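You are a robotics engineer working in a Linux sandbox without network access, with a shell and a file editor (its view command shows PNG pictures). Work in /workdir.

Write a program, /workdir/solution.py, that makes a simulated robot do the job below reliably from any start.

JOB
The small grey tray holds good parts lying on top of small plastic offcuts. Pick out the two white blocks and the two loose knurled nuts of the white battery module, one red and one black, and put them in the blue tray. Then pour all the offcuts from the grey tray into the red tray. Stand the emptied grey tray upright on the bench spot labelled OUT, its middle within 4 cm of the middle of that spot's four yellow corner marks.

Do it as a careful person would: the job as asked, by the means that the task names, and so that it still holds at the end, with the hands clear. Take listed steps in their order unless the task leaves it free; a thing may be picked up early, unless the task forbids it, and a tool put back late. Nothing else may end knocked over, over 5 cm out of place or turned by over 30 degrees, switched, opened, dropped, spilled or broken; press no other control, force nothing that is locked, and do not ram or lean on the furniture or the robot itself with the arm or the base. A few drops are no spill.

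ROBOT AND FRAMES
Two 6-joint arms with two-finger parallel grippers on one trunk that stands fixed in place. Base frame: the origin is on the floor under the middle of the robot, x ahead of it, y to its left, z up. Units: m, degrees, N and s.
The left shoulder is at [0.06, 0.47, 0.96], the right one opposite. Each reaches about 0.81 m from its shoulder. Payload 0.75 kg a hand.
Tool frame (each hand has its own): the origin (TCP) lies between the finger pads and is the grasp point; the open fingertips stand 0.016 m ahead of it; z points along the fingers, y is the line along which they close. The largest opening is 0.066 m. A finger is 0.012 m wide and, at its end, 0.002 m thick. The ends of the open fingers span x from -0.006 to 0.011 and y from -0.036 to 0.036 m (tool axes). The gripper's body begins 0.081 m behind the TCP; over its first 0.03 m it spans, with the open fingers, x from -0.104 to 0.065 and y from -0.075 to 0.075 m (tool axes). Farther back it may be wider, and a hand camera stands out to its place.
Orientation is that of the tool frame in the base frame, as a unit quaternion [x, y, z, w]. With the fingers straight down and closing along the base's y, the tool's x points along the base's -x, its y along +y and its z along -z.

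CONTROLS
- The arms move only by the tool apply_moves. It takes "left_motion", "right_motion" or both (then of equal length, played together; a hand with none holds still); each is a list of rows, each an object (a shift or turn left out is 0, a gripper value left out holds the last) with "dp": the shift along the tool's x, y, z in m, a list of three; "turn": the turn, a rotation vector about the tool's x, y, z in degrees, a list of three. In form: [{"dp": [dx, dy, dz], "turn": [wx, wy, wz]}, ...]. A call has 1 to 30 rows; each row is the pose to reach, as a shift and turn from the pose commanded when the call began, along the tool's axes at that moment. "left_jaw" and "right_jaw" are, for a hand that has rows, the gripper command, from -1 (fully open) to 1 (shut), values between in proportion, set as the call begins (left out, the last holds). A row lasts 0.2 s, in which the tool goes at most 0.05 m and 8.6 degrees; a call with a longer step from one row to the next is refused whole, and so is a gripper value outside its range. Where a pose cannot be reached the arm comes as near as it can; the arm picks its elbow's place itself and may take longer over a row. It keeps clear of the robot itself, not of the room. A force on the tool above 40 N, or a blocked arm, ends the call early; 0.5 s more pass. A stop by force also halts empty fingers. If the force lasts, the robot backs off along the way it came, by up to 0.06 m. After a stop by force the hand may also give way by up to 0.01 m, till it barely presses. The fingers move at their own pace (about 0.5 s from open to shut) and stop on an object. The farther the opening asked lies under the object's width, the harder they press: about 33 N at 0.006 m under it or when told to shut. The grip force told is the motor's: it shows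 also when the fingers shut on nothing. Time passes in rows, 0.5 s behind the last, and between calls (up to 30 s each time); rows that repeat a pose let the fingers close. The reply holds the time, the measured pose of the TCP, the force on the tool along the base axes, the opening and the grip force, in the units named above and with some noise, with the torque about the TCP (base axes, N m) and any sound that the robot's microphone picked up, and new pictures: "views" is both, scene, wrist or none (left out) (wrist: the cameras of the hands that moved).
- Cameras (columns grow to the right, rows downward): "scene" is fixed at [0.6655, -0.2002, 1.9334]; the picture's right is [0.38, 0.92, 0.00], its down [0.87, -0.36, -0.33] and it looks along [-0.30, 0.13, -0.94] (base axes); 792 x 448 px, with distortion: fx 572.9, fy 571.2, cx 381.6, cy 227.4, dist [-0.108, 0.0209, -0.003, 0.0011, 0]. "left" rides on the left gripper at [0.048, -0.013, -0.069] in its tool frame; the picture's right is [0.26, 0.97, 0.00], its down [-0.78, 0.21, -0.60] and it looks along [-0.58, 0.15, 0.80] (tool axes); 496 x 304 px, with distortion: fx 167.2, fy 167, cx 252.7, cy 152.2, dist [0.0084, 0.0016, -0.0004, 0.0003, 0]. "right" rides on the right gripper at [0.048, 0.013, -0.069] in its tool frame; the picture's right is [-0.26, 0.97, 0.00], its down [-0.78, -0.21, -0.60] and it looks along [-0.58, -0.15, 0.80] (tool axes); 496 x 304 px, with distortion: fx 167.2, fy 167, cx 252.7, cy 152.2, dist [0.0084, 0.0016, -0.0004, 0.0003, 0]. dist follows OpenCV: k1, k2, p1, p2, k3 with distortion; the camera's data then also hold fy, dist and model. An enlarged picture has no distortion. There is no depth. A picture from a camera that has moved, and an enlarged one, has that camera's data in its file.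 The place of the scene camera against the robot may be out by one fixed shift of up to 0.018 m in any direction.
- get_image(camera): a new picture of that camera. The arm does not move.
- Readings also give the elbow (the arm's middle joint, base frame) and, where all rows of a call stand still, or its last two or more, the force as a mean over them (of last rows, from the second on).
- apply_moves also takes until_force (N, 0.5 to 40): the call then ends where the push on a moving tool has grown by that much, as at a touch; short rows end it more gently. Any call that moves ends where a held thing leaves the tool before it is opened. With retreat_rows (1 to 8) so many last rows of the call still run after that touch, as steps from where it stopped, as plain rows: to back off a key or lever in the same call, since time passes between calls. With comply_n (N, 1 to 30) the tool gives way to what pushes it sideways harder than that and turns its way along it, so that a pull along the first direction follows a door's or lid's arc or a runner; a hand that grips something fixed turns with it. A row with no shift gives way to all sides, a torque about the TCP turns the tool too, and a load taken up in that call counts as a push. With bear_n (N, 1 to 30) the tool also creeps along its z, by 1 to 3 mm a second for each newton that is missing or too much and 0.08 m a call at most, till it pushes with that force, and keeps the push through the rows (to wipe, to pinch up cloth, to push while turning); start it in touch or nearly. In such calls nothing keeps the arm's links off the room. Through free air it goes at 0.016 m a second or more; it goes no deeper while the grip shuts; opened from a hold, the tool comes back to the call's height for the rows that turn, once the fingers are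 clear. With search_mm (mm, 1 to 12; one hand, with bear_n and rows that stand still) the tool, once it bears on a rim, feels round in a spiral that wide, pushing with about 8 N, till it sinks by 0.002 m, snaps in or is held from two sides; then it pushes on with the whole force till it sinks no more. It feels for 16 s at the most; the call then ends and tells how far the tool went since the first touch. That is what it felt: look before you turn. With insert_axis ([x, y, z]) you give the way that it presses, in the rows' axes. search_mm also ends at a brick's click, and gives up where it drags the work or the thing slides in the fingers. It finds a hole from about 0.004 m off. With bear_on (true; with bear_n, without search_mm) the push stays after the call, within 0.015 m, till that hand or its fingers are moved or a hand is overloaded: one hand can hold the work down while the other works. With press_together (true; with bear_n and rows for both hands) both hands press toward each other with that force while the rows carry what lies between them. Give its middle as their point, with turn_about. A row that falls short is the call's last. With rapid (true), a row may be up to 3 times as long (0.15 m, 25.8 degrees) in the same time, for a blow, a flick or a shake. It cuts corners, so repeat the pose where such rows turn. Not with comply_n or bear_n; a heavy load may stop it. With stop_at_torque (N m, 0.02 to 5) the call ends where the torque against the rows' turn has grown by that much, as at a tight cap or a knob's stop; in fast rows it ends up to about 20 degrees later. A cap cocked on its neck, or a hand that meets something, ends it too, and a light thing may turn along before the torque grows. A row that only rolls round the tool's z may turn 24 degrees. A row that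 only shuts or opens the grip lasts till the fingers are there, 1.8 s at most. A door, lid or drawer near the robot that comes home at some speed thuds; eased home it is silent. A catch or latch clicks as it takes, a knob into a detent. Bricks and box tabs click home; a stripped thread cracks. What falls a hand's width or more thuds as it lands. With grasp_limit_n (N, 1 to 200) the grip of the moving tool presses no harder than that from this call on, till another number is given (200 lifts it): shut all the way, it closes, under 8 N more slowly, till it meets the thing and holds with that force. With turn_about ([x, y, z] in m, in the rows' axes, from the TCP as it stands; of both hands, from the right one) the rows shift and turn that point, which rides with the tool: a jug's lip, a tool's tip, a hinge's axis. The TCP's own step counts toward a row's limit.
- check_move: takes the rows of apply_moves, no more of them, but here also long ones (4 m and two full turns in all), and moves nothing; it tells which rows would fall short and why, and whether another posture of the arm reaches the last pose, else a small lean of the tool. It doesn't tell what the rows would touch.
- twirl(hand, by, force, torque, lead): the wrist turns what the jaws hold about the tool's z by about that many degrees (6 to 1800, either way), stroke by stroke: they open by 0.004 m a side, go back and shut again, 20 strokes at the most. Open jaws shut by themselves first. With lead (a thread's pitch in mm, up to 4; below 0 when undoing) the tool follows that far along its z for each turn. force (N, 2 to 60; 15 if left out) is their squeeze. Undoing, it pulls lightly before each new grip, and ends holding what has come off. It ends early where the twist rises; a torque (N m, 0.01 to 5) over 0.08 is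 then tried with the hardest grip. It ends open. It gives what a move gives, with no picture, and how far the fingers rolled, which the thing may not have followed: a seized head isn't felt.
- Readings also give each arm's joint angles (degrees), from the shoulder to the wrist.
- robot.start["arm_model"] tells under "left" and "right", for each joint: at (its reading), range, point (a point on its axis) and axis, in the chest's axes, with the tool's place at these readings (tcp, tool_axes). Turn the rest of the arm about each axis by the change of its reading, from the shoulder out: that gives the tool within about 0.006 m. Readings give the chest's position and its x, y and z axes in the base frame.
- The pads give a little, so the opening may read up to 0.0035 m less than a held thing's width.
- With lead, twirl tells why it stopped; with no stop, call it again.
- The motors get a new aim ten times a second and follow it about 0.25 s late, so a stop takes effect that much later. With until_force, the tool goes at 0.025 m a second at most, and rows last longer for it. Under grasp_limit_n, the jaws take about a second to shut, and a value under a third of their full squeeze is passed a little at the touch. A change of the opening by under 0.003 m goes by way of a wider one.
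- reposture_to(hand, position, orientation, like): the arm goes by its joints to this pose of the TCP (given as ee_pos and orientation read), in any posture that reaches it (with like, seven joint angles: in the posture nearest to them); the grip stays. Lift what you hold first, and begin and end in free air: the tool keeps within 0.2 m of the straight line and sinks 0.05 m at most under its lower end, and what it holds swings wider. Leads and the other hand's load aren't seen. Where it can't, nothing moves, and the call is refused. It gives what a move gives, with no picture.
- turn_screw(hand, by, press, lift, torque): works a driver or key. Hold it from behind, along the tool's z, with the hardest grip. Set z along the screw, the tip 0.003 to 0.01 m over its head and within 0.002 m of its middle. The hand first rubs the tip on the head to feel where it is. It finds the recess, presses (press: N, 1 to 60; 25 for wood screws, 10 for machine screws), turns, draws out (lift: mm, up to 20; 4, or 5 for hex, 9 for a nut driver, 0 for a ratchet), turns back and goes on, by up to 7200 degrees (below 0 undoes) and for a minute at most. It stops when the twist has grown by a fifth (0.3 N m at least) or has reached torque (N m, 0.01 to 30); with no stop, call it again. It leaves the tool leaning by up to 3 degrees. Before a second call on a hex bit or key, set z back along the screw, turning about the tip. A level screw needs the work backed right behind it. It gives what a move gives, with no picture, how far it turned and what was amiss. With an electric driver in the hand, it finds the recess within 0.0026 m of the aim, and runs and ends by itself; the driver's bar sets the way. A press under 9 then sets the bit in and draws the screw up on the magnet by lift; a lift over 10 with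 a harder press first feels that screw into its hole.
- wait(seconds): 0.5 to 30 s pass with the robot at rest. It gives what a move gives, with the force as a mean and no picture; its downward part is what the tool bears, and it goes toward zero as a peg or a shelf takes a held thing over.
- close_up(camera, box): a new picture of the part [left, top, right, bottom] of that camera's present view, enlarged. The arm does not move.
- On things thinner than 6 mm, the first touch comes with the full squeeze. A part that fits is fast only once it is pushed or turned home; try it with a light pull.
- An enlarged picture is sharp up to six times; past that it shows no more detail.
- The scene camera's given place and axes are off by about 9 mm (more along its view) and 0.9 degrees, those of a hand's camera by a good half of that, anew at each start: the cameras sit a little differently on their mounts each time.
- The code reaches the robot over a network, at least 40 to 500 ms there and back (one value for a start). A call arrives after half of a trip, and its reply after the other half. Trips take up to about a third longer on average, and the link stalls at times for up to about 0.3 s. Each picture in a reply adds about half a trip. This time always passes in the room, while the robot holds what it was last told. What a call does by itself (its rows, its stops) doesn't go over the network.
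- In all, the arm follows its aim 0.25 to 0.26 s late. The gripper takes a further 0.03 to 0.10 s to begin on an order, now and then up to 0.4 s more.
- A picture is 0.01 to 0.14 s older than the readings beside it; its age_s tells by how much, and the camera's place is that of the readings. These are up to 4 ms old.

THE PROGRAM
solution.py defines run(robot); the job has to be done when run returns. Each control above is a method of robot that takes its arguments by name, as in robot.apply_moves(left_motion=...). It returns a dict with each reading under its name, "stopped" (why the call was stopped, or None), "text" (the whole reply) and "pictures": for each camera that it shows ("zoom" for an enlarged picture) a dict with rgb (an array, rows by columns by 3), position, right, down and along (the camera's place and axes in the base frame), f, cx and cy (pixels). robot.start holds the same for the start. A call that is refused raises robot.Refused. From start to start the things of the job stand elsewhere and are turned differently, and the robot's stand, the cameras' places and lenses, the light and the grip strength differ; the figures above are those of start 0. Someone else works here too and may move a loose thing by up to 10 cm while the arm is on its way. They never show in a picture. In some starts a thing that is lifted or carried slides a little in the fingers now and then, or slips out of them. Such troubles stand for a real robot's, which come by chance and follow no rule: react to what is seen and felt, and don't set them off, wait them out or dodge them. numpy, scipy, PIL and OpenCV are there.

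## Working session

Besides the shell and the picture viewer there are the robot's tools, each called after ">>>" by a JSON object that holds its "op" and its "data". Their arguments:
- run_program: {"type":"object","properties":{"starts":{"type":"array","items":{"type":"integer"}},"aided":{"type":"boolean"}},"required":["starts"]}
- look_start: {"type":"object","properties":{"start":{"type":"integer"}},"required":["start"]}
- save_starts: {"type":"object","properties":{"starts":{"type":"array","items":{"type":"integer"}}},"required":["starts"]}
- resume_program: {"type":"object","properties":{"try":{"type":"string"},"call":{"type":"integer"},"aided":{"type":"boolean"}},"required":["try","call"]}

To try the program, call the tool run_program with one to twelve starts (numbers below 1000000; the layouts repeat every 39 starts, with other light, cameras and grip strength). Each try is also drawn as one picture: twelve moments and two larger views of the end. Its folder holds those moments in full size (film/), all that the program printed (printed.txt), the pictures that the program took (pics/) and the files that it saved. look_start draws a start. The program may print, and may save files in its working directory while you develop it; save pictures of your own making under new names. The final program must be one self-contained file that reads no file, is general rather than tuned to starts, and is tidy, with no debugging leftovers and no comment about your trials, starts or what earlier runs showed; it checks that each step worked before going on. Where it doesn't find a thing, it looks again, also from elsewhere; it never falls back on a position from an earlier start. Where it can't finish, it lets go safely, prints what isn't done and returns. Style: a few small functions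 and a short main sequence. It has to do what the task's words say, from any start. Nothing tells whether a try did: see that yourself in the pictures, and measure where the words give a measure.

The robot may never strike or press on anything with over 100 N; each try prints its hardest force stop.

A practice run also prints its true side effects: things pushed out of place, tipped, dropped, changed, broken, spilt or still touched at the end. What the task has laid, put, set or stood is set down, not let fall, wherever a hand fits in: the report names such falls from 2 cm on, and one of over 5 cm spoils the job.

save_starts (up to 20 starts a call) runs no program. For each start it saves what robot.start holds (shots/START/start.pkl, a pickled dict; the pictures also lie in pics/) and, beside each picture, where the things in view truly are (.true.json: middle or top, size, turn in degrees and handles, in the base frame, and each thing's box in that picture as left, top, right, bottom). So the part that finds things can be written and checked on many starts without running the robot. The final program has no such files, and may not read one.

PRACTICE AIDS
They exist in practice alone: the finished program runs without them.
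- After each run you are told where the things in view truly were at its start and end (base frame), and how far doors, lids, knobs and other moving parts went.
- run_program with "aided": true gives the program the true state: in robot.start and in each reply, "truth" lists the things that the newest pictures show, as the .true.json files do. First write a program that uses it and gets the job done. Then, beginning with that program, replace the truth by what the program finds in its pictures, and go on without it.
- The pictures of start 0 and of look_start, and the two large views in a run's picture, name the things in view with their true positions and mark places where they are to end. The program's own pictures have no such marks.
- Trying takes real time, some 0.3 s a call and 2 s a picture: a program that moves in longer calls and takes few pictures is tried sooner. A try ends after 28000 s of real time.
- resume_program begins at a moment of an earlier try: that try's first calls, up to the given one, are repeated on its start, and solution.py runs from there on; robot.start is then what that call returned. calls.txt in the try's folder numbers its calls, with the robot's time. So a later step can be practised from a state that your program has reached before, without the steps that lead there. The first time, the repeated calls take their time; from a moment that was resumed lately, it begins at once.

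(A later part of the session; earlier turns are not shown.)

```bash
cd /workdir; sed -n 1,480p dev/main.py
```

```text
"""Sort the good parts into the blue tray, pour the offcuts into the red one, stand the grey one on OUT.

Lengths are in metres, angles in degrees, poses are 4 x 4 matrices in the base frame.
"""
from collections import Counter
from contextlib import suppress
from itertools import product

import cv2
import numpy as np
from scipy.spatial.transform import Rotation

BENCH, FLOOR, WALL = 0.88, 0.884, 0.003
CLUTTER_TOP = BENCH + 0.08
UP = np.array([0.0, 0.0, 1.0])
SIZES = {"grey": (0.12, 0.075, 0.04), "blue": (0.22, 0.15, 0.02), "red": (0.28, 0.17, 0.04),
         "block": (0.038, 0.026, 0.02), "red nut": (0.023, 0.023, 0.014),
         "black nut": (0.023, 0.023, 0.014), "white offcut": (0.022, 0.014, 0.006),
         "dark offcut": (0.022, 0.014, 0.006)}
TRAYS, OFFCUTS = ("grey", "blue", "red"), ("white offcut", "dark offcut")
VIEW_FROM = {"grey": 0.175, "blue": 0.3, "red": 0.35}
TRAY_AREA = (0.48, 0), (0.28, 0.7)
GOOD_PARTS = Counter({"block": 2, "red nut": 1, "black nut": 1})
# The least contrast that a part shows in the grey tray, in the blue one and on the bench.
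CONTRASTS = {"block": (0.65, 0.65, 0.1), "red nut": (0.3, 0.25, 0.25), "black nut": (None, 0.3, 0.35),
             "white offcut": (None, None, 0.08), "dark offcut": (None, None, 0.3)}

UPPER_ARM, FOREARM, HAND, ELBOW_BEND, JAW = 0.3059, 0.3, 0.2, 11.25, 0.066
# The joint ranges in use; the wrist's bend is kept away from straight.
LIMITS = np.array([[-165, -96, 30, -165, 20, -165], [165, 62, 164, 165, 118, 165]])
EASY_ELBOW = 42
SLACK = np.array([[4, 3, 6, 4, 8, 4], [4, 3, 6, 4, 3, 4]])
# How far friction and weight leave each joint from its aim after it has moved down or up its range.
LAG = np.array([[0.15, 2.5, 1.0, 0.1, 0.1, 0.25], [-0.15, 0.25, 0.15, -0.1, -0.35, -0.2]])
# Outer points of the hand behind the fingers, in the tool frame: camera, rail, bracket and wrist.
BODY = np.array([(x, y * side, z) for side in (-1, -0.5, 0, 0.5, 1) for x, y, z in (
    (0.05, 0.03, -0.064), (0.066, 0.03, -0.08), (0.066, 0.03, -0.095), (0.066, 0.03, -0.11),
    (0.025, 0.075, -0.075), (-0.025, 0.075, -0.075), (0.025, 0.075, -0.11), (-0.025, 0.075, -0.11),
    (-0.104, 0.045, -0.09), (-0.13, 0.045, -0.115), (-0.12, 0.045, -0.15),
    (0.045, 0.045, -0.2), (-0.045, 0.045, -0.2), (0.045, 0.045, -0.24), (-0.045, 0.045, -0.24))])
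PAD = np.array([0.0033, 0.0, 0.016])
PINCH_OPENING, RELEASE = 0.018, 0.011


class Trouble(Exception):
    """A step did not work out."""


# ---------------------------------------------------------------- geometry

def turn(axis, angle):
    return cv2.Rodrigues(np.radians(angle) * np.asarray(axis, float))[0]


def spin(angle):
    return turn(UP, angle)


def pitch(angle):
    return turn((0, 1, 0), angle)


def aim(heading, tilt=0, roll=0):
    """Tool axes with the fingers tilted from straight down towards a heading."""
    return spin(heading) @ pitch(180 - tilt) @ spin(roll)


def bearing(vector):
    return np.degrees(np.arctan2(vector[1], vector[0]))


def apart(a, b):
    """The distance between places, seen from above."""
    return np.linalg.norm((a - b)[..., :2], axis=-1)


def wrap(angle, period=360):
    return (angle + period / 2) % period - period / 2


def pose(place, axes):
    return np.vstack([np.column_stack([axes, place]), [0, 0, 0, 1]])


def height_of(frame):
    return frame[2, 3]


def tilt_of(frame):
    return np.degrees(np.arccos(min(1, abs(frame[2, 2]))))


def raised(frame, height):
    return pose(frame[:3, 3] + UP * height, frame[:3, :3])


def moved(frame, points):
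    return points @ frame[:3, :3].T + frame[:3, 3]


def difference(a, b):
    """The shift and turn from pose a to pose b, along a's axes."""
    step = np.linalg.inv(a) @ b
    return step[:3, 3], Rotation.from_matrix(step[:3, :3]).as_rotvec(degrees=True)


def straight(poses, step, angle):
    """Evenly spaced poses along straight lines through the given ones, without the first."""
    path = []
    for a, b in zip(poses, poses[1:]):
        shift, twist = difference(a, b)
        count = int(max(np.linalg.norm(shift) / step, np.linalg.norm(twist) / angle)) + 1
        path += [a @ pose(shift * s, turn(twist, s)) for s in np.arange(1, count + 1) / count]
    return path


def finger_point(side, opening, back, front, outer):
    """A corner of a finger's cross-section, this far back from its tip."""
    return (0.0081 + 0.209 * back if front else -0.0015 - 0.363 * back,
            side * (opening / 2 + (0.0027 + 0.411 * back if outer else 0.1 * back)), 0.016 - back)


def fingers(opening, sides=(1, -1)):
    return np.array([finger_point(side, opening, back, front, outer) for side, back, front, outer
                     in product(sides, np.arange(0, 0.062, 0.003), (0, 1), (0, 1))])


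class Box:
    """A tray or a part."""

    def __init__(self, kind, place, yaw, foot=BENCH):
        self.kind, self.size, self.yaw = kind, SIZES[kind], yaw
        self.place = np.array([place[0], place[1], foot])
        self.frame = pose(self.place, spin(yaw))
        self.top, self.round = foot + self.size[2], "nut" in kind
        self.name = f"{kind} tray" if kind in TRAYS else kind

    def outside(self, points):
        """How far points lie outside the box, seen from above; negative inside."""
        if self.round:
            return apart(points, self.place) - self.size[0] / 2
        return (np.abs((points - self.place) @ self.frame[:3, :2]) - np.divide(self.size[:2], 2)).max(-1)

    def hull(self):
        """Points on its outer surface, with rounded corners and edges, in its own frame."""
        (length, width, height), radius = self.size, 0.005
        rings = ((0.0015, height), (0.0004, height - 0.0004), (0, height - 0.0015), (0, 0.0015), (0.0015, 0))
        return np.array([(a * (length / 2 - radius + (radius - inset) * np.cos(angle)),
                          b * (width / 2 - radius + (radius - inset) * np.sin(angle)), z)
                         for a, b, angle, (inset, z)
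                         in product((1, -1), (1, -1), np.radians([0, 30, 60, 90]), rings)])

    def corners(self):
        points = np.array(list(product((-0.5, 0, 0.5), (-0.5, 0, 0.5), (0, 1))))
        points[points[:, :2].all(1), :2] *= 0.71 if self.round else 1
        return points * self.size


# ---------------------------------------------------------------- pictures

def sample(image, pixels):
    flat = pixels.reshape(len(pixels), -1, 2).astype("f4")
    values = cv2.remap(image, flat[..., 0], flat[..., 1], cv2.INTER_LINEAR, borderValue=(np.nan,) * 4)
    return values.reshape(pixels.shape[:-1] + image.shape[2:])


def grid(centre, half, step, z):
    xs, ys = [c + step * np.arange(-round(h / step), round(h / step) + 1)
              for c, h in zip(centre, np.broadcast_to(half, 2))]
    return np.stack(np.meshgrid(xs, ys, [z], indexing="ij"), -1)[:, :, 0]


def disc(width):
    return cv2.getStructuringElement(cv2.MORPH_ELLIPSE, (width, width))


def blurred(image, radius):
    return cv2.GaussianBlur(image, (0, 0), radius)


def peak_of(score):
    return np.unravel_index(score.argmax(), score.shape)


def camera_of(picture):
    return pose(picture["position"], np.transpose([picture[k] for k in ("right", "down", "along")]))


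class View:
    """A picture, as white-balanced logarithms of its colours, and the pose of its camera."""

    def __init__(self, picture, camera):
        self.picture, self.camera = picture, camera
        self.log = np.log(blurred(picture["rgb"].astype("f4"), 0.8) + 8)
        tints = (self.log - self.log.mean(2, keepdims=True))[::4, ::4].reshape(-1, 3)
        neutral = (abs(tints).max(1) < 0.2) & (self.log[::4, ::4, 1].ravel() > 4)
        self.log -= np.median(tints[neutral], 0) if neutral.any() else 0

    def pixels(self, points, camera=None):
        camera, lens = self.camera if camera is None else camera, self.picture
        ray = (points - camera[:3, 3]) @ camera[:3, :3]
        x, y = np.moveaxis(ray[..., :2] / np.maximum(ray[..., 2:], 1e-3), -1, 0)
        k1, k2, p1, p2, k3 = lens.get("dist", np.zeros(5))
        r = np.minimum(x * x + y * y, 4)
        gain = 1 + r * (k1 + r * (k2 + r * k3))
        u = x * gain + 2 * p1 * x * y + p2 * (r + 2 * x * x)
        v = y * gain + p1 * (r + 2 * y * y) + 2 * p2 * x * y
        return np.stack([lens["cx"] + lens["f"] * u, lens["cy"] + lens.get("fy", lens["f"]) * v], -1)

    def at(self, image, points):
        return sample(image, self.pixels(points))

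    def hide(self, points, margin=7):
        """Blank out what the hull of these points covers."""
        mask = np.zeros(self.log.shape[:2], "u1")
        cv2.fillConvexPoly(mask, cv2.convexHull(self.pixels(points).clip(-9e3, 9e3).astype("i4")), 1)
        self.log[cv2.dilate(mask, disc(margin)) > 0] = np.nan

    def cue(self, name):
        """An image that is high where the named colour is."""
        r, g, b = np.moveaxis(self.log, 2, 0)
        red, olive = r - np.maximum(g, b), 0.3 * r + 0.7 * g - b
        white, dark = self.log.min(2), -self.log.max(2)
        olive = np.where((red > 0.25) | (b - r > 0.3), np.nan, olive)
        return {"red": red.clip(0, 0.8) * 2, "blue": np.minimum(b - r, 2 * (b - g) + 0.1).clip(0, 0.6) * 3,
                "grey": olive * 12 + dark * 1.2, "yellow": np.minimum(r, g) - b, "dark": dark, "olive": olive,
                "block": white, "white offcut": white, "red nut": red.clip(0, 0.17) * 3.5,
                "black nut": np.where(np.ptp(self.log, axis=2) > 0.5, -6, dark), "dark offcut": dark}[name]

    def zoom_box(self, points):
        pixels, (rows, columns) = self.pixels(points), self.log.shape[:2]
        low = pixels.min(0).clip(0, (columns - 40, rows - 40))
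        return [int(v) for v in (*low, *pixels.max(0).clip(low + 39, (columns - 1, rows - 1)))]


def side_contrasts(view, kind, centre, half, step, yaws):
    """For each yaw, side and place on a grid: how well the picture shows that side of a tray there."""
    size, cue = SIZES[kind], view.cue(kind)
    pad = int(np.hypot(*size[:2]) / 2 / step) + 4
    places = grid(centre, half, step, BENCH)
    around = grid(centre, np.add(half, pad * step), step, BENCH)
    planes = [view.at(cue, around + UP * z) for z in (0, size[2])]

    def shifted(plane, shift):
        i, j = np.round(shift[:2] / step).astype(int) + pad
        return plane[i:i + places.shape[0], j:j + places.shape[1]]

    def contrast(yaw, side):
        out, along = spin(yaw + 90 * side).T[:2]
        depth, length = size[side % 2] / 2, size[1 - side % 2]
        spots = out * depth + np.outer(np.linspace(-0.42, 0.42, 5) * length, along)
        foot, rim = [np.mean([np.nan_to_num(shifted(plane, spot - 1.4 * step * out)
                                            - shifted(plane, spot + 1.4 * step * out)).clip(-1, 1)
                              for spot in spots], 0) for plane in planes]
        return np.where((view.camera[:3, 3] - places) @ out > depth, foot, rim)

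    return np.array([[contrast(yaw, side) for side in range(4)] for yaw in yaws])


def find_tray(view, kind, centre, half, yaw=90, bonus=None):
    """The tray whose outline suits the view best, or None."""
    step = 0.004 if kind == "grey" else 0.006
    places, yaws = grid(centre, half, step, BENCH), yaw + np.arange(-90, 90, 5)
    sides = side_contrasts(view, kind, centre, half, step, yaws)
    score = (sides.sum(1) + sides.min(1)) / 5
    peak = peak_of(score + (bonus(places) if bonus else 0))
    return Box(kind, places[peak[1:]], yaws[peak[0]]) if score[peak] > 0.3 else None


def red_speck_near(view, places):
    """A small bonus for places near a red thing of a nut's size."""
    red = np.nan_to_num(view.at(view.cue("red"), places + UP * 0.02))
    specks = cv2.morphologyEx(cv2.morphologyEx(red, cv2.MORPH_OPEN, disc(3)), cv2.MORPH_TOPHAT, disc(11))
    return 0.25 * cv2.dilate(specks.clip(0, 1), disc(23))


def find_spot(view, centre, half):
    """The middle of the four yellow corner marks that have the word OUT before them, or None."""
    places = grid(centre, np.add(half, (0.09, 0.13)), 0.002, BENCH)
    yellow, dark = [view.at(view.cue(name), places) for name in ("yellow", "dark")]
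    yellow, dark = [cv2.morphologyEx(np.nan_to_num(image, nan=np.nanmedian(image)), cv2.MORPH_TOPHAT, disc(9))
                    for image in (yellow, dark)]
    marks, word = np.zeros((2, 91, 131), "f4")
    for a, b in product((1, -1), (1, -1)):
        cv2.polylines(marks, [np.array([(56, 18), (56, 28), (46, 28)]) * (a, b) + (65, 45)], False, 1, 2)
    letters = np.zeros((60, 160), "u1")
    cv2.putText(letters, "OUT", (0, 55), cv2.FONT_HERSHEY_SIMPLEX, 2.5, 255, 10)
    x, y, w, h = cv2.boundingRect(letters)
    word[7:14, 55:75] = cv2.resize(letters[y:y + h, x:x + w], (20, 7), interpolation=cv2.INTER_AREA)[::-1, ::-1]
    word = blurred(word, 0.8)[3:18, 45:85]
    reading = cv2.dilate(cv2.matchTemplate(dark, word, cv2.TM_CCOEFF_NORMED), disc(7))
    corners = cv2.matchTemplate(yellow.clip(0, 0.25) / 0.25, marks / marks.sum(), cv2.TM_CCORR)
    reading = reading[3:, 45:][:corners.shape[0], :corners.shape[1]]
    i, j = peak_of(corners.clip(0, 0.3) + 0.3 * corners + reading)
    return places[i + 45, j + 65] if corners[i, j] > 0.12 and reading[i, j] > 0.45 else None


def slopes_of(image):
    """The gradient of an image as complex numbers, per pixel."""
    return np.nan_to_num(cv2.Sobel(image, -1, 1, 0) + 1j * cv2.Sobel(image, -1, 0, 1)) / 8


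def roundness(image, radius):
    """For each pixel, how well the image's edges follow what is in view of a circle around it."""
    slopes, steps = slopes_of(image), np.arange(-radius - 3, radius + 4)
    edges, spokes = slopes ** 2 / (abs(slopes) ** 2 + 0.02 ** 2), steps + 1j * steps[:, None]
    ring = np.exp(-0.5 * ((abs(spokes) - radius) / 0.7) ** 2)
    in_view = cv2.filter2D(cv2.erode(np.isfinite(image).astype("f4"), disc(3)), -1, ring / ring.sum())
    ring = ring / ring.sum() * np.exp(2j * np.angle(spokes))
    match = cv2.filter2D(edges.real, -1, ring.real) + cv2.filter2D(edges.imag, -1, ring.imag)
    return match / np.maximum(in_view, 0.6) * (in_view > 0.4) * np.isfinite(image)


def inside_view(view, image, places, tray):
    """The image at these places, blank where they are outside the tray or behind its walls."""
    values, eye = view.at(image, places), view.camera[:3, 3]
    if tray:
        mouth = eye + (places - eye) * (tray.top - eye[2]) / (places[0, 0, 2] - eye[2])
        values[(tray.outside(mouth) > -WALL - 0.001) | (tray.outside(places) > -WALL)] = np.nan
    return values


def find_black_nut(view, tray):
    """The black nut in the grey tray: as bluish as the dark offcuts, but with a round top or a ribbed side."""
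    places = grid(tray.place, 0.07, 0.0007, FLOOR + 0.015)
    dark, olive = [inside_view(view, view.cue(name), places, tray) for name in ("dark", "olive")]
    if np.isnan(olive).all():
        return []
    white, floor = np.nanpercentile(dark, (2, 65))
    olive[floor - dark > np.clip(0.7 * (floor - white), 0.65, 0.9)] = np.nan
    tint = blurred(np.where(np.isnan(dark), 1, np.nan_to_num((np.nanmedian(olive) - olive) / 0.04, nan=-1)), 2)
    top = roundness(dark, 16) + 0.5 * cv2.erode(tint, disc(25)).clip(None, 1)
    if top.max() > 0.82:
        return [Box("black nut", places[peak_of(top)], 0, FLOOR + 0.003)]
    ribs = cv2.medianBlur((abs(slopes_of(blurred(dark, 1.2))) * 2000).clip(0, 100).astype("u1"), 19)
    bulk = blurred((tint * np.isfinite(dark)).clip(0, 0.8), 7)
    side = cv2.dilate(ribs * bulk ** 2 * cv2.erode(tint, disc(19)).clip(0, 0.5), disc(15)) > 18
    return [Box("black nut", places[peak_of(bulk * side)], 0, FLOOR + 0.006)] if side.any() else []


def outlines(mask, longest):
    """The outlines of a mask's blobs; one too long for a single part is cut in two."""
    for outline in cv2.findContours(mask.astype("u1"), cv2.RETR_EXTERNAL, cv2.CHAIN_APPROX_NONE)[0]:
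        middle, (across, along), angle = cv2.minAreaRect(outline)
        ahead = (outline[:, 0] - middle) @ spin(angle + 90 * (along > across))[:2, 0] > 0
        yield from (outline[ahead], outline[~ahead]) if max(across, along) > longest else (outline,)


def find_parts(view, kind, centre, half, tray=None):
    """The parts of one kind near a place, inside the tray if one is given: nuts by outline, blocks by top."""
    block, in_grey = kind == "block", tray is not None and tray.kind == "grey"
    if in_grey and kind == "black nut":
        return find_black_nut(view, tray)
    foot = BENCH if tray is None else FLOOR + in_grey * (0.005 if block else 0.003)
    places = grid(centre, half, 0.001, foot + SIZES[kind][2] * (1 if block else 0.5))
    cue = inside_view(view, view.cue(kind), places, tray)
    if np.isnan(cue).all():
        return []
    cue = (cue - np.nanmedian(view.at(view.cue("dark"), places) if kind == "black nut" else cue)).clip(-0.3)
    sharpness = cv2.dilate(abs(slopes_of(cue)), disc(5))
    cue = cv2.morphologyEx(blurred(np.nan_to_num(cue), 1), cv2.MORPH_CLOSE, disc(7 if block else 3))
    if tray is None:
        cue = cv2.morphologyEx(cue, cv2.MORPH_TOPHAT, np.ones((47, 47), "u1"))
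    cores = cv2.morphologyEx(cue, cv2.MORPH_OPEN, disc(17 if block else 5 if kind in OFFCUTS else 11))
    peaks = cv2.dilate(cores, np.ones((41, 41), "u1"))
    least = CONTRASTS[kind][0 if in_grey else 1 if tray else 2]
    mask = cores > np.maximum(least, np.maximum(0.6 * peaks, (peaks - 0.16) * block))
    # In a tray, two blocks may touch; what stands on end or lies on its side shows a smaller outline.
    longest, parts = 49 if block and tray else np.inf, []
    smallest = 0.28 if tray and (block or not in_grey) else 0.2 if kind in OFFCUTS else 0.4
    for outline in outlines(mask, longest):
        blob, (_, (across, along), angle) = cv2.moments(outline), cv2.minAreaRect(outline)
        sharp = np.percentile(sharpness[outline[:, 0, 1], outline[:, 0, 0]], 50) > 0.045
        if sharp and smallest < blob["m00"] * 1e-6 / np.prod(SIZES[kind][:2]) < 2.2:
            place = places[0, 0, :2] + np.array([blob["m01"], blob["m10"]]) / blob["m00"] * 0.001
            strength = blob["m00"] * peaks[tuple(outline[0, 0, ::-1])]
            parts.append((strength, Box(kind, place, -angle + 90 * (across > along), foot)))
    return [part for _, part in sorted(parts, key=lambda part: -part[0])]


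def is_upright(view, part):
    """Whether a part shows its top: a block its ring mark, a nut its plain round face."""
    places = grid(part.place, 0.025, 0.0005, part.top)
    dark, off_centre = view.at(view.cue("dark"), places), apart(places, part.place) > 0.008
    if not part.round:
        return (roundness(dark, 6) - off_centre).max() > 0.23
    middle = places[peak_of(roundness(view.at(view.log[..., 2], places), 22) - 2 * off_centre)]
    return abs(slopes_of(dark))[apart(places, middle) < 0.008].mean() < 0.017


def crossings(slopes, width):
    """For each pixel, how many of the edges around it run across the others."""
    edges = np.exp(2j * np.angle(slopes)) * (slopes != 0)
    count, *directions = [cv2.boxFilter(image, -1, (width, width), normalize=False)
                          for image in (abs(edges), edges.real, edges.imag)]
    return count - np.hypot(*directions)


def is_littered(view, tray):
    """Whether a tray's floor shows a small thing."""
    floor = inside_view(view, view.cue("dark"), grid(tray.place, 0.07, 0.001, FLOOR + 0.003), tray)
    slopes = slopes_of(floor) * cv2.erode(np.isfinite(floor).astype("u1"), disc(13))
    return crossings(slopes * (abs(slopes) > 0.05), 25).max() > 50


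def new_specks(view, before):
    """The places of small things on the bench that an earlier view from the same camera does not show."""
    places = grid((0.5, 0), (0.28, 0.62), 0.002, BENCH)
    images = [sample(np.exp(one.log.mean(2)), view.pixels(places)) for one in (view, before)]
    now, then = [slopes_of(image / np.nanmedian(image)) for image in images]
    new = abs(now) > 0.02 + 2 * cv2.dilate(abs(then), disc(3))
    _, labels, stats, _ = cv2.connectedComponentsWithStats(cv2.dilate(new.astype("u1"), disc(3)))
    score = crossings(now * new * (stats[labels, 2:4].max(-1) < 50), 15)
    return [places[round(i), round(j)]
            for j, i in cv2.connectedComponentsWithStats((score > 50).astype("u1"))[3][1:]]


def edge_offsets(image, segments, reach):
    """Across each segment, where the image falls most steeply: normals, distances and strengths."""
    along = segments[:, 1] - segments[:, 0]
    normals = along[:, ::-1] * (1, -1) / (np.linalg.norm(along, axis=1, keepdims=True) + 1e-9)
    span = max(1, round(reach / 2)) + 1
    steps = np.arange(-3 * reach - span, 3 * reach + span + 1) / 2
    points = (segments[:, 0, None, None] + np.linspace(0.1, 0.9, 5)[:, None, None] * along[:, None, None]
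              + steps[:, None] * normals[:, None, None])
    profile = sample(image, points).mean(1)
    fall, steps = np.nan_to_num(profile[:, :-2 * span] - profile[:, 2 * span:]), steps[span:-span]
    peak = (fall * np.exp(-0.5 * (steps / reach) ** 2))[:, 1:-1].argmax(1) + 1
    a, b, c = [fall[np.arange(len(peak)), peak + k] for k in (-1, 0, 1)]
    fine = np.clip(0.25 * (a - c) / np.minimum(a - 2 * b + c, -1e-6), -0.5, 0.5)
    seen = np.isfinite(profile[:, len(steps) // 2:][:, :2 * span + 1]).all(1)
    return normals, steps[peak] + fine, np.where(seen, b, np.nan)


def fit_edges(image, model, start, information, reaches, least):
    """Adjust a model's parameters till its edges lie on the image's.

    model(x) gives a function from parameters near x to segments in pixels. Returns the parameters,
    their information matrix, and which segments matched and which were in view.
    """
    x = np.array(start, float)
    for reach in reaches:
        edges = model(x)
        middles = edges(x).mean(1)
        normals, offsets, strength = edge_offsets(image, edges(x), reach)
        slopes = np.transpose([((edges(x + nudge).mean(1) - middles) * normals).sum(1) * 1e5
                               for nudge in np.eye(len(x)) * 1e-5])
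        trust = np.where(strength > least, np.minimum(strength / least / 2, 1), 0) ** 2
        change = np.zeros(len(x))
        for _ in range(4):
            weights = trust / (max(0.5, reach / 4) ** 2 + (offsets - slopes @ change) ** 2)
            total = slopes.T @ (weights[:, None] * slopes) + information
            change = np.linalg.solve(total, slopes.T @ (weights * offsets) - information @ (x - start))
        x += change
    matched = (trust > 0) & (abs(offsets - slopes @ change) < 0.7 * reach)
    return x, total, matched, np.isfinite(strength)


def silhouette(points, eye, count=80):
    """Segments in space along the outline of a convex body as an eye sees it."""
    gaze = points.mean(0) - eye
    rays = (points - eye) @ aim(bearing(gaze), np.degrees(np.arctan2(np.hypot(*gaze[:2]), -gaze[2])))
    flat = (rays[:, :2] / rays[:, 2:]).astype("f4")
    ring = cv2.convexHull(flat, returnPoints=False)[:, 0]
    ring = np.r_[ring, ring[0]]
    way = np.r_[0, np.linalg.norm(np.diff(flat[ring], axis=0), axis=1).cumsum()]
    weighted = np.c_[points[ring], np.ones(len(ring))] / rays[ring, 2:]
    spread = np.transpose([np.interp(np.linspace(0, way[-1], count + 1), way, c) for c in weighted.T])
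    spread = spread[:, :3] / spread[:, 3:]
    return np.stack([spread[:-1], spread[1:]], 1)


def fit_mount(view, opening):
    """The hand camera's pose in the tool frame, from the fingers' outline in its view."""
    segments = []
    for side in (1, -1):
        corner = lambda *which: finger_point(side, opening, *which)
        for line in (np.linspace(corner(0.035, 1, 1), corner(0.002, 1, 1), 7),
                     np.linspace(corner(0, 1, 0), corner(0, 0, 0), 5)[1:4],
                     np.linspace(corner(0.002, 0, 0), corner(0.035, 0, 0), 7)):
```

```bash
cd /workdir; sed -n 480,960p dev/main.py
```

```text
                     np.linspace(corner(0.002, 0, 0), corner(0.035, 0, 0), 7)):
            segments.append(np.stack([line[:-1], line[1:]][::-side], 1))
    segments, dark = np.concatenate(segments), view.cue("dark")
    shifts = np.array(list(product(np.arange(-0.018, 0.0181, 0.0015), repeat=3)))
    ends = view.pixels(segments - shifts[:, None, None])
    out = (ends[:, :, 1] - ends[:, :, 0])[..., ::-1] * (1, -1)
    out *= 3 / np.linalg.norm(out, axis=-1, keepdims=True)
    score = np.nan_to_num(sample(dark, ends.mean(2) - out) - sample(dark, ends.mean(2) + out)).clip(-0.5, 0.7)
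    mount = lambda x: pose(view.camera[:3, 3] + x[:3], turn(x[3:], 1) @ view.camera[:3, :3])
    x, _, matched, _ = fit_edges(dark, lambda _: lambda x: view.pixels(segments, mount(x)),
                                 np.r_[shifts[score.mean(1).argmax()], 0, 0, 0],
                                 np.diag(np.repeat([0.02, 0.5], 3) ** -2.0), (5, 3, 2, 2, 2), 0.08)
    return mount(x) if matched.mean() > 0.6 else None


# ---------------------------------------------------------------- the arm

class Arm:
    """One arm, moved to true poses: it allows for its joints' lag and for errors in their readings."""

    def __init__(self, robot, side):
        self.robot, self.side, self.sign = robot, side, 1 if side == "left" else -1
        self.shoulder = np.array([0.06, 0.47 * self.sign, 0.96])
        self.mirror = np.array([-self.sign, 1, 1, -self.sign, 1, -self.sign])
        self.offsets, self.doubt = np.zeros(6), None
        self.lag, self.way = LAG.copy(), np.ones(6, int)
        self.rest = pose(self.shoulder + (0.19, 0.15 * self.sign, 0.19), aim(38 * self.sign))
        self.mount = None
        # The thing in the fingers as it lay when gripped, its pose and points in the tool frame, its width.
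        self.held = self.hold = self.load = self.width = None
        self.note(robot.start)
        self.aimed = self.joints - LAG.mean(0)

    def forward(self, q):
        upper, lower = [spin(q[0]) @ pitch(a) for a in (q[1] + ELBOW_BEND, q[1] + q[2])]
        axes = lower @ spin(q[3]) @ pitch(q[4]) @ spin(q[5])
        return pose(self.shoulder + UPPER_ARM * upper[:, 2] + FOREARM * lower[:, 2] + HAND * axes[:, 2], axes)

    def inverse(self, tool, like=(0, 0, 0, 0, 60, 0)):
        wrist = tool[:3, 3] - HAND * tool[:3, 2] - self.shoulder
        span, like = np.linalg.norm(wrist), np.array(like[3:])
        angle = lambda a, b, c: np.degrees(np.arccos(np.clip((a * a + b * b - c * c) / (2 * a * b), -1, 1)))
        lean = np.degrees(np.arccos(wrist[2] / span)) - angle(UPPER_ARM, span, FOREARM)
        bend = 180 - angle(UPPER_ARM, FOREARM, span)
        rest = (spin(bearing(wrist)) @ pitch(lean + bend)).T @ tool[:3, :3]
        euler = np.array([bearing(rest[:, 2]), np.degrees(np.arccos(rest[2, 2].clip(-1, 1))),
                          bearing(rest[2] * (-1, 1, 0))])
        change = min(wrap(euler - like), wrap(euler * (1, -1, 1) + (180, 0, 180) - like),
                     key=lambda c: abs(c).sum())
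        return np.r_[bearing(wrist), lean - ELBOW_BEND, bend + ELBOW_BEND, like + change]

    def trace(self, path, like=None, slack=0, jerk=30):
        """The joint angles along a path, or None if it is out of reach or jerks the wrist round."""
        angles = []
        for tool in path:
            q = self.inverse(tool) if like is None else self.inverse(tool, like)
            if (q < LIMITS[0] - slack * SLACK[0]).any() or (q > LIMITS[1] + slack * SLACK[1]).any():
                return None
            if angles and abs(q - like).max() > jerk:
                return None
            angles.append(like := q)
        return angles

    def reaches(self, *poses):
        return all(self.trace([tool]) for tool in poses)

    def easiest(self, poses):
        """The first pose within reach that leaves the elbow well bent, else the last one within reach."""
        choice = None
        for tool in poses:
            if angles := self.trace([tool]):
                choice = tool
                if angles[0][2] > EASY_ELBOW:
                    break
        return choice

    def outward(self, place):
        return bearing(place - self.shoulder)

    def leaned(self, tool, angle):
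        """A pose with its fingers swung towards the shoulder by an angle."""
        return pose(tool[:3, 3], turn(spin(self.outward(tool[:3, 3]))[:, 1], angle) @ tool[:3, :3])

    def note(self, reply):
        self.reply, self.opening = reply, reply[f"{self.side}_width"]
        self.read = pose(reply[f"{self.side}_ee_pos"],
                         Rotation.from_quat(reply[f"{self.side}_orientation"]).as_matrix())
        self.joints = self.inverse(self.read, np.delete(reply[f"{self.side}_joint angles"], 2) * self.mirror)

    @property
    def angles(self):
        return self.joints + self.offsets

    @property
    def tool(self):
        return self.forward(self.angles)

    @property
    def astray(self):
        """Whether the robot has changed the commanded pose that the next rows would start from."""
        return "out of reach" in self.reply["text"] or abs(self.joints - self.aimed - LAG.mean(0)).max() > 4.5

    def order(self, control, **arguments):
        try:
            self.note(control(**arguments))
        except self.robot.Refused as refusal:
            raise Trouble(f"a move is refused: {refusal}")

    def jump(self, tool, like=None):
        """Go through free air by the joints; this also fixes the pose that later rows start from."""
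        q = (self.inverse(tool) if like is None else self.inverse(tool, like)) - self.offsets
        way = (q > self.joints).astype(int)
        aimed = q - self.lag[way, range(6)]
        target = self.forward(aimed)
        self.order(self.robot.reposture_to, hand=self.side, position=target[:3, 3].tolist(),
                   orientation=Rotation.from_matrix(target[:3, :3]).as_quat().tolist(),
                   like=np.insert(aimed * self.mirror, 2, 0).tolist())
        self.way, self.aimed = way, aimed

    def commands(self, path):
        """The aims that bring the lagging joints along a path of true joint angles."""
        extreme, aims = self.joints, []
        bias = (self.joints - self.aimed - self.lag[self.way, range(6)]).clip(-0.8, 0.8)
        for q in np.subtract(path, self.offsets):
            onward = (q - extreme) * (2 * self.way - 1)
            self.way = np.where(onward < -0.12, 1 - self.way, self.way)
            extreme = np.where((onward > 0) | (onward < -0.12), q, extreme)
            aims.append(q - self.lag[self.way, range(6)] - bias * np.exp(-abs(q - self.joints) / 10))
        return aims

    def play(self, path, opening=None):
        """Send commanded poses as rows, in as many calls as it takes. Tells whether all were played."""
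        jaw = {} if opening is None else {f"{self.side}_jaw": 1 - 2 * min(opening, JAW) / JAW}
        for first in range(0, len(path), 16):
            start, rows = self.forward(self.aimed), path[first:first + 16]
            motion = [dict(zip(("dp", "turn"), (v.tolist() for v in difference(start, row)))) for row in rows]
            self.order(self.robot.apply_moves, **{f"{self.side}_motion": motion}, **jaw)
            stopped, self.aimed = self.reply["stopped"], self.inverse(rows[-1], self.angles)
            if stopped:
                self.jump(raised(self.tool, 0.015), self.angles)
            if self.held and not self.holds():
                raise Trouble(f"the {self.held.name} has slipped out")
            if stopped:
                return False
        return True

    def move(self, *poses, opening=None, step=0.03, angle=6.5):
        for attempt in range(3):
            if self.astray:
                self.jump(raised(self.tool, 0.015), self.angles)
            line = straight([self.tool, *poses], step / (1 + attempt), angle / (1 + attempt))
            path = self.trace(line, self.angles, slack=2, jerk=50)
            if path is None:
                raise Trouble("a move is out of reach")
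            aims = [self.forward(q) for q in (self.aimed, *self.commands(path))]
            if self.play(straight(aims, 0.048, 7.2), opening):
                surprise = (self.joints - self.aimed - self.lag[self.way, range(6)]).clip(-0.8, 0.8)
                self.lag[self.way, range(6)] += 0.25 * surprise
                self.lag = self.lag.clip(LAG - 1.2, LAG + 1.2)
                return
            # With the elbow nearly straight, friction alone can read as a stopping force.
            if self.angles[2] > EASY_ELBOW + 8:
                break
            poses = line[np.argmin([abs(q - self.angles).sum() for q in path]):]
        raise Trouble("a move was stopped")

    def lower(self, tool):
        """Come down on a pose slowly, taking out the last error just above it."""
        self.move(raised(tool, 0.007), step=0.012)
        if self.tool[2, 3] > tool[2, 3] + 0.019:
            raise Trouble("something is in the way of the fingers")
        self.move(tool, step=0.005)

    def grip(self, opening):
        if not self.play([self.forward(self.aimed)] * 2, opening):
            raise Trouble("the fingers were stopped")

    def grasp(self, thing, least, most):
        """Shut the fingers, and check by their opening that they hold the thing."""
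        self.grip(0)
        if not least < self.opening < most:
            raise Trouble(f"the fingers have not closed on the {thing.name}")
        self.held, self.hold, self.width = thing, np.linalg.inv(self.tool) @ thing.frame, self.opening
        self.load = moved(self.hold, thing.corners())

    def holds(self):
        return self.held is not None and self.opening > 0.5 * self.width

    def overlook(self, place, distance, heading):
        """Put the hand camera this far from a place, leaning the hand no more than reach asks for."""
        ahead = np.array([0.048 - 0.26 * distance, 0, 0.966 * distance - 0.069])
        tool = self.easiest(self.leaned(pose(place, aim(heading)), -lean) @ pose(-ahead, np.eye(3))
                            for lean in range(0, 61, 5))
        if tool is None:
            raise Trouble("the place is too far to look at")
        return tool

    def view(self, points=None):
        """A new picture from the hand, enlarged around the points if any, without fingers and load."""
        if points is None:
            picture = self.robot.get_image(camera=self.side)["pictures"][self.side]
        else:
            box = View(self.robot.start["pictures"][self.side], self.tool @ self.mount).zoom_box(points)
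            picture = self.robot.close_up(camera=self.side, box=box)["pictures"]["zoom"]
        view = View(picture, self.tool @ self.mount)
        for own in (fingers(self.opening, [1]), fingers(self.opening, [-1]), self.load):
            if own is not None:
                view.hide(moved(self.tool, own))
        return view

    def calibrate(self):
        """Find the camera's mount; the brighter of two views leaves only the fingers dark."""
        before = self.robot.start["pictures"][self.side]["rgb"]
        picture = self.robot.get_image(camera=self.side)["pictures"][self.side]
        given = np.linalg.inv(self.read) @ camera_of(picture)
        self.mount = fit_mount(View({**picture, "rgb": np.maximum(before, picture["rgb"])}, given), self.opening)
        if self.mount is None:
            raise Trouble("the fingers' outline is not clear in the hand camera")
        levers = np.transpose([self.forward(self.joints + d)[:3, 3] - self.read[:3, 3] for d in np.eye(6)])
        self.doubt = np.linalg.inv(np.eye(6) / 1.6 ** 2 + levers.T @ levers / 0.005 ** 2)

    def fit_tray(self, view, tray, leeway, reaches):
        """Fit the tray's place and the joints' offsets to its outline. Returns the tray or None."""
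        hull = tray.hull()
        frame = lambda x: pose((*x[6:8], BENCH), spin(x[8]))
        camera = lambda x: np.linalg.inv(frame(x)) @ self.forward(self.joints + x[:6]) @ self.mount

        def model(near):
            segments = silhouette(hull, camera(near)[:3, 3])
            return lambda x: view.pixels(segments, camera(x))

        information = np.diag(np.r_[np.zeros(6), (leeway * np.array([1, 1, 500])) ** -2])
        information[:6, :6] = np.linalg.inv(self.doubt + np.eye(6) * 0.12 ** 2)
        cue, least = ("olive", 0.008) if tray.kind == "grey" else (tray.kind, 0.2)
        start = np.r_[self.offsets, tray.place[:2], tray.yaw]
        x, information, matched, seen = fit_edges(view.cue(cue), model, start, information, reaches, least)
        if matched.sum() < max(8, 0.65 * seen.sum()) or apart(x[6:8], tray.place[:2]) > 3 * leeway:
            return None
        self.offsets, self.doubt = x[:6], np.linalg.inv(information)[:6, :6]
        view.camera = self.tool @ self.mount
        return Box(tray.kind, x[6:8], x[8])


# ---------------------------------------------------------------- the bench

class Bench:
    """What is known of the things on the bench, and how much room they leave."""

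    def __init__(self, robot):
        self.robot, self.shift = robot, np.zeros(3)
        self.trays, self.spot, self.clutter, self.first_view = {}, None, None, None
        self.sorted, self.dropped_at, self.taken, self.delivered = [], [], Counter(), Counter()
        self.poured, self.setbacks, self.failed_grasps = False, 0, []

    def view(self, points=None):
        """A new picture from the scene camera, enlarged around the points if any."""
        corrected = lambda picture: View(picture, pose(self.shift, np.eye(3)) @ camera_of(picture))
        if points is None:
            return corrected(self.robot.get_image(camera="scene")["pictures"]["scene"])
        box = corrected(self.robot.start["pictures"]["scene"]).zoom_box(points)
        return corrected(self.robot.close_up(camera="scene", box=box)["pictures"]["zoom"])

    def discover(self, view):
        """Search a whole view for the trays and the spot. Tells whether all are known now."""
        for kind in set(TRAYS) - set(self.trays):
            bonus = (lambda places: red_speck_near(view, places)) if kind == "grey" else None
            if tray := find_tray(view, kind, *TRAY_AREA, bonus=bonus):
                self.trays[kind] = tray
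        if self.spot is None:
            self.spot = find_spot(view, (0.6, 0), (0.25, 0.6))
        return len(self.trays) == 3 and self.spot is not None

    def look_for(self, kind):
        """Where the scene camera shows a tray now; the known tray itself if it has not left its place."""
        old = self.trays[kind]
        near = lambda places: 0.1 * (apart(places, old.place) < 0.022) - 0.3 * apart(places, old.place)
        new = find_tray(self.view(), kind, *TRAY_AREA, old.yaw, near) or old
        return new if apart(new.place, old.place) > 0.022 or abs(new.yaw - old.yaw) > 12 else old

    def look_for_spill(self):
        """The places where the scene camera shows small things that were not on the bench at first."""
        view = self.view()
        for tray in [find_tray(view, kind, old.place, 0.12, old.yaw) or old for kind, old in self.trays.items()]:
            view.hide(moved(tray.frame, tray.corners()), 9)
        return new_specks(view, self.first_view)

    def map_clutter(self, view):
        """Map the distance to the robot's base and to all large outlines beyond the trays."""
        places = grid((0.5, 0), (0.5, 1.0), 0.004, BENCH)
        for tray in self.trays.values():
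            view.hide(moved(tray.frame, tray.corners()))
        image = view.at(view.log, places)
        unseen = cv2.dilate(np.isnan(image[..., 0]).astype("u1"), disc(7)) > 0
        edges = cv2.Canny((np.nan_to_num(image) * 45).astype("u1"), 14, 24) * ~unseen
        edges[places[..., 0] < np.mean([tray.place[0] for tray in self.trays.values()]) + 0.04] = 0
        edges[cv2.dilate((view.at(view.cue("yellow"), places) > 0.15).astype("u1"), disc(5)) > 0] = 0
        _, labels, stats, _ = cv2.connectedComponentsWithStats(cv2.dilate(edges, disc(5)))
        solid = (edges > 0) & (stats[labels, 2:4].max(-1) > 21) | (places[..., 0] < 0.17)
        self.clutter = cv2.distanceTransform((~solid).astype("u1"), cv2.DIST_L2, 5) * 0.004

    def to_clutter(self, points):
        cells = np.round(((points - self.shift)[..., :2] - (0, -1.0)) / 0.004).astype(int).clip(0, (250, 500))
        return self.clutter[cells[..., 0], cells[..., 1]]

    def sorted_parts(self):
        blue = self.trays["blue"]
        return [Box(kind, moved(blue.frame, place), blue.yaw + yaw, FLOOR) for kind, place, yaw in self.sorted]

    def note_sorted(self, parts):
        blue = self.trays["blue"]
        self.sorted = [(part.kind, moved(np.linalg.inv(blue.frame), part.place), part.yaw - blue.yaw)
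                       for part in parts]

    def note_left(self, thing):
        """Note where the hand has left a thing, or lost it."""
        self.dropped_at.append(thing.place)
        if thing.kind == "grey":
            self.trays["grey"] = thing
        elif self.tray_at(thing.place) is self.trays["blue"]:
            self.note_sorted([*self.sorted_parts(), thing])

    def tray_at(self, place):
        return next((tray for tray in self.trays.values() if tray.outside(place) < 0), None)

    def room(self, tool, opening, boxes, within=None):
        """The least gap between the hand and the clutter or these boxes.

        The fingers may go into any tray; below its rim they must not leave the one that they are within.
        """
        tips = fingers(opening)
        points = moved(tool, np.r_[tips, BODY])
        gaps = np.maximum(self.to_clutter(points), points[:, 2] - CLUTTER_TOP)
        for box in boxes:
            aside = box.outside(points)
            if box.kind in TRAYS:
                inside = -aside[:len(tips)] - WALL
                aside[:len(tips)] = inside if box is within else np.maximum(aside[:len(tips)], inside)
            gaps = np.minimum(gaps, np.maximum(aside, points[:, 2] - box.top))
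        return min(gaps[:len(tips)].min(), gaps[len(tips):].min() - 0.003)

    def flying(self, tool, load, margin=0.014):
        """The lowest pose above or below this one in which hand and load clear all that is under them."""
        points = moved(tool, np.r_[BODY, load])
        ground = np.where(self.to_clutter(points) < 0.02, CLUTTER_TOP, BENCH + 0.006)
        for box in (*self.trays.values(), *self.sorted_parts()):
            ground = np.maximum(ground, box.top * (box.outside(points) < 0.022))
        return raised(tool, (ground + margin - points[:, 2]).max())

    def route(self, path, load, extra):
        """These poses, raised into an arch that clears all under it, with an extra that fades near its end."""
        extras = [extra * min(1, apart(tool[:3, 3], path[-1][:3, 3]) / 0.1) for tool in path]
        heights = np.maximum([height_of(tool) for tool in path],
                             np.add([height_of(self.flying(tool, load)) for tool in path], extras))
        for _ in range(300):
            heights[1:-1] = np.maximum(heights[1:-1], (heights[2:] + heights[:-2]) / 2)
        return [raised(tool, height - tool[2, 3]) for tool, height in zip(path, heights)]


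# ---------------------------------------------------------------- plans

def best(options):
    """The last item of the option whose first item, its cost, is least; None without options."""
    return min(options, key=lambda option: option[0], default=(None,))[-1]


def plan_grasp(bench, arm, part, others, ways=None):
    """The pose, opening and width to take a part with; where room is short, the fingers may brush past."""
    block, tray, options = part.kind == "block", bench.tray_at(part.place), []
    # A hand that must lean to reach the blue tray grasps leaning, so that the part comes down flatter.
    lean = np.interp(apart(bench.trays["blue"].place, arm.shoulder), (0.6 if block else 0.7, 0.76), (0, 25))
    headings = bench.trays["grey"].yaw + np.arange(0, 360, 15) if part.round else part.yaw + np.arange(0, 360, 90)
    for (heading, tilt), off in product(ways or product(headings, range(-30, 41, 10)), (0, 0.004, -0.004)):
        axes, swing = aim(heading, tilt), abs(wrap(heading - arm.outward(part.place)))
        touch = part.place + spin(heading) @ (off, 0, 0.0015 + part.size[2] / 2)
        tool = pose(touch - axes @ (PAD - UP * 0.004), axes)
        if swing > 120 or not arm.reaches(tool, raised(tool, 0.05)):
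            continue
        width = part.size[int(abs(wrap(heading - part.yaw, 180)) < 45)]
        failures = sum(failed[:3, 1] @ tool[:3, 1] > 0.9 for failed in bench.failed_grasps)
        cost = (0.00015 if block else 0.00005) * abs(tilt - lean) + 5e-6 * swing
        cost += 0.1 * width + 0.6 * abs(off) + 0.002 * failures
        for spare in (0.0025, 0.004, 0.0055, 0.007):
            room = min(spare, bench.room(tool, width + 2 * spare, [*bench.trays.values(), *others], tray))
            if room > -0.004:
                options.append((cost - room - 0.1 * spare, (tool, width + 2 * spare, width)))
    return best(options)


def rest_at(bench, arm, tray, place, others=(), gap=0, leans=None):
    """The most upright pose that rests the load at this place of a tray's floor, if there is room."""
    lowest = np.r_[arm.load, fingers(arm.opening)[:4] + UP * 0.002]
    leans = leans or [aim(arm.outward(place), tilt) for tilt in range(0, 51, 5)]
    tools = [pose(place - axes @ arm.load.mean(0), axes) for axes in leans]
    tool = arm.easiest(raised(tool, FLOOR + 0.002 - moved(tool, lowest)[:, 2].min()) for tool in tools)
    if tool is None or not arm.trace([bench.flying(tool, lowest, 0.022)], slack=1):
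        return None
    load = moved(tool, arm.load)
    fits = tray.outside(load).max() < -WALL - 0.005 and all(part.outside(load).min() > gap for part in others)
    room = bench.room(tool, arm.opening + RELEASE, [*bench.trays.values(), *others], tray)
    return tool if fits and room > 0.002 else None


def pack(patches, shoulder):
    """As many of the (place, pose) patches as can take a part each, the outermost first."""
    middle, packed = np.mean([place for place, _ in patches], 0), []
    for place, tool in sorted(patches, key=lambda patch: -2 * apart(patch[0], shoulder) - apart(patch[0], middle)):
        if all(apart(place, other) > 0.042 for other, _ in packed):
            packed.append((place, tool))
    return packed


def plan_drop(bench, arm, to_come):
    """The pose that sets the load in the blue tray, as near at hand as leaves room for the parts to come."""
    blue, others = bench.trays["blue"], bench.sorted_parts()
    spacing = lambda place: min([0.046, *(apart(place, part.place) for part in others)])
    effort = lambda place: (apart(place, bench.trays["grey"].place) + 3 * max(0.55, apart(place, arm.shoulder))
                            + 6 * max(-0.04, blue.outside(place)) - 6 * spacing(place))
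    places = moved(blue.frame, grid((0, 0), np.divide(blue.size[:2], 2) - 0.022, 0.0075, 0).reshape(-1, 3))
    for gap, tilt in ((0.012, 42), (0.005, 42), (0.005, 90)):
        free = []
        for place in sorted(places, key=effort):
            tool = rest_at(bench, arm, blue, place, others, gap)
            if tool is not None and tilt_of(tool @ arm.hold) < tilt:
                free.append((place, tool))
                if len(packed := pack(free, arm.shoulder)) > to_come:
                    return packed[0][1]
    if free:
        return packed[0][1]
    crowded = (rest_at(bench, arm, blue, place) for place in sorted(places, key=spacing, reverse=True))
    return next((tool for tool in crowded if tool is not None), None)


def plan_lean_back(bench, arm, part, heading):
    """The plan to grasp a part by the ends of its long side, the fingers tilted away from this heading."""
    headings = sorted((part.yaw + 90, part.yaw - 90), key=lambda one: abs(wrap(one - heading)))
    for way in (*product(headings, (-30, -20, -10, 0)), None):
        if plan := plan_grasp(bench, arm, part, bench.sorted_parts(), way and [way]):
            return plan
    raise Trouble(f"the tipped {part.name} lies where the fingers can't take it")


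def plan_lean_over(bench, arm, heading):
    """The pose that sets the load on a roomy patch of the blue tray, the fingers tilted towards this heading."""
    blue, others = bench.trays["blue"], bench.sorted_parts()
    room = lambda place: min([0.045, -blue.outside(place), *(part.outside(place) for part in others)])
    places = moved(blue.frame, grid((0, 0), (0.08, 0.045), 0.015, 0).reshape(-1, 3))
    tools = (rest_at(bench, arm, blue, place, others, 0.005, [aim(heading, 48)])
             for place in sorted(places, key=lambda place: apart(place, arm.shoulder) - 10 * room(place)))
    return next((tool for tool in tools if tool is not None), None)


def plan_discard(bench, arm):
    """The pose that holds the load just above the offcuts in the red tray."""
    red = bench.trays["red"]
    places = moved(red.frame, grid((0, 0), (0.105, 0.06), 0.015, 0).reshape(-1, 3))
    effort = lambda place: (apart(place, red.place) + 3 * max(0.55, apart(place, arm.shoulder))
                            - 6 * min(0.03, apart(place, np.array(bench.dropped_at)).min()))
    tools = (rest_at(bench, arm, red, place) for place in sorted(places, key=effort))
    return next((raised(tool, 0.007) for tool in tools if tool is not None), None)


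def pour_path(bench, hold, target, heading, rise, roll, count):
    """Roll the held tray over, its lowest corner as close above the target as the hand allows."""
    size, load = SIZES["grey"], moved(hold, Box("grey", (0, 0), 0).corners())
    tilt = tilt_of(hold)
    down = -(aim(heading, tilt + rise, roll) @ hold[:3, :3])[2]
    spout = np.r_[np.sign(down[:2]) * (np.divide(size[:2], 2) - 0.015), size[2] + 0.03]
    path = []
    for s in np.linspace(0, 1, count):
        axes = aim(heading, tilt + s * rise, s * roll)
        path.append(bench.flying(pose(target - axes @ moved(hold, spout * min(1, 1.6 * s)), axes), load, 0.018))
    return path


def plan_pour(bench, arm, tool, hold):
    """The cost and poses of the best pour into the red tray, from this pose with this hold."""
    red, options = bench.trays["red"], {}
    side, steep = -np.sign(hold[1, 3]), 50 - tilt_of(hold)
    targets = grid((0, 0), (0.08, 0.027), 0.027, 0).reshape(-1, 3)
    for local, swing, (rise, roll) in product(targets, range(-90, 91, 15), ((42, 155), (52, 140))):
        target = moved(red.frame, local)
```

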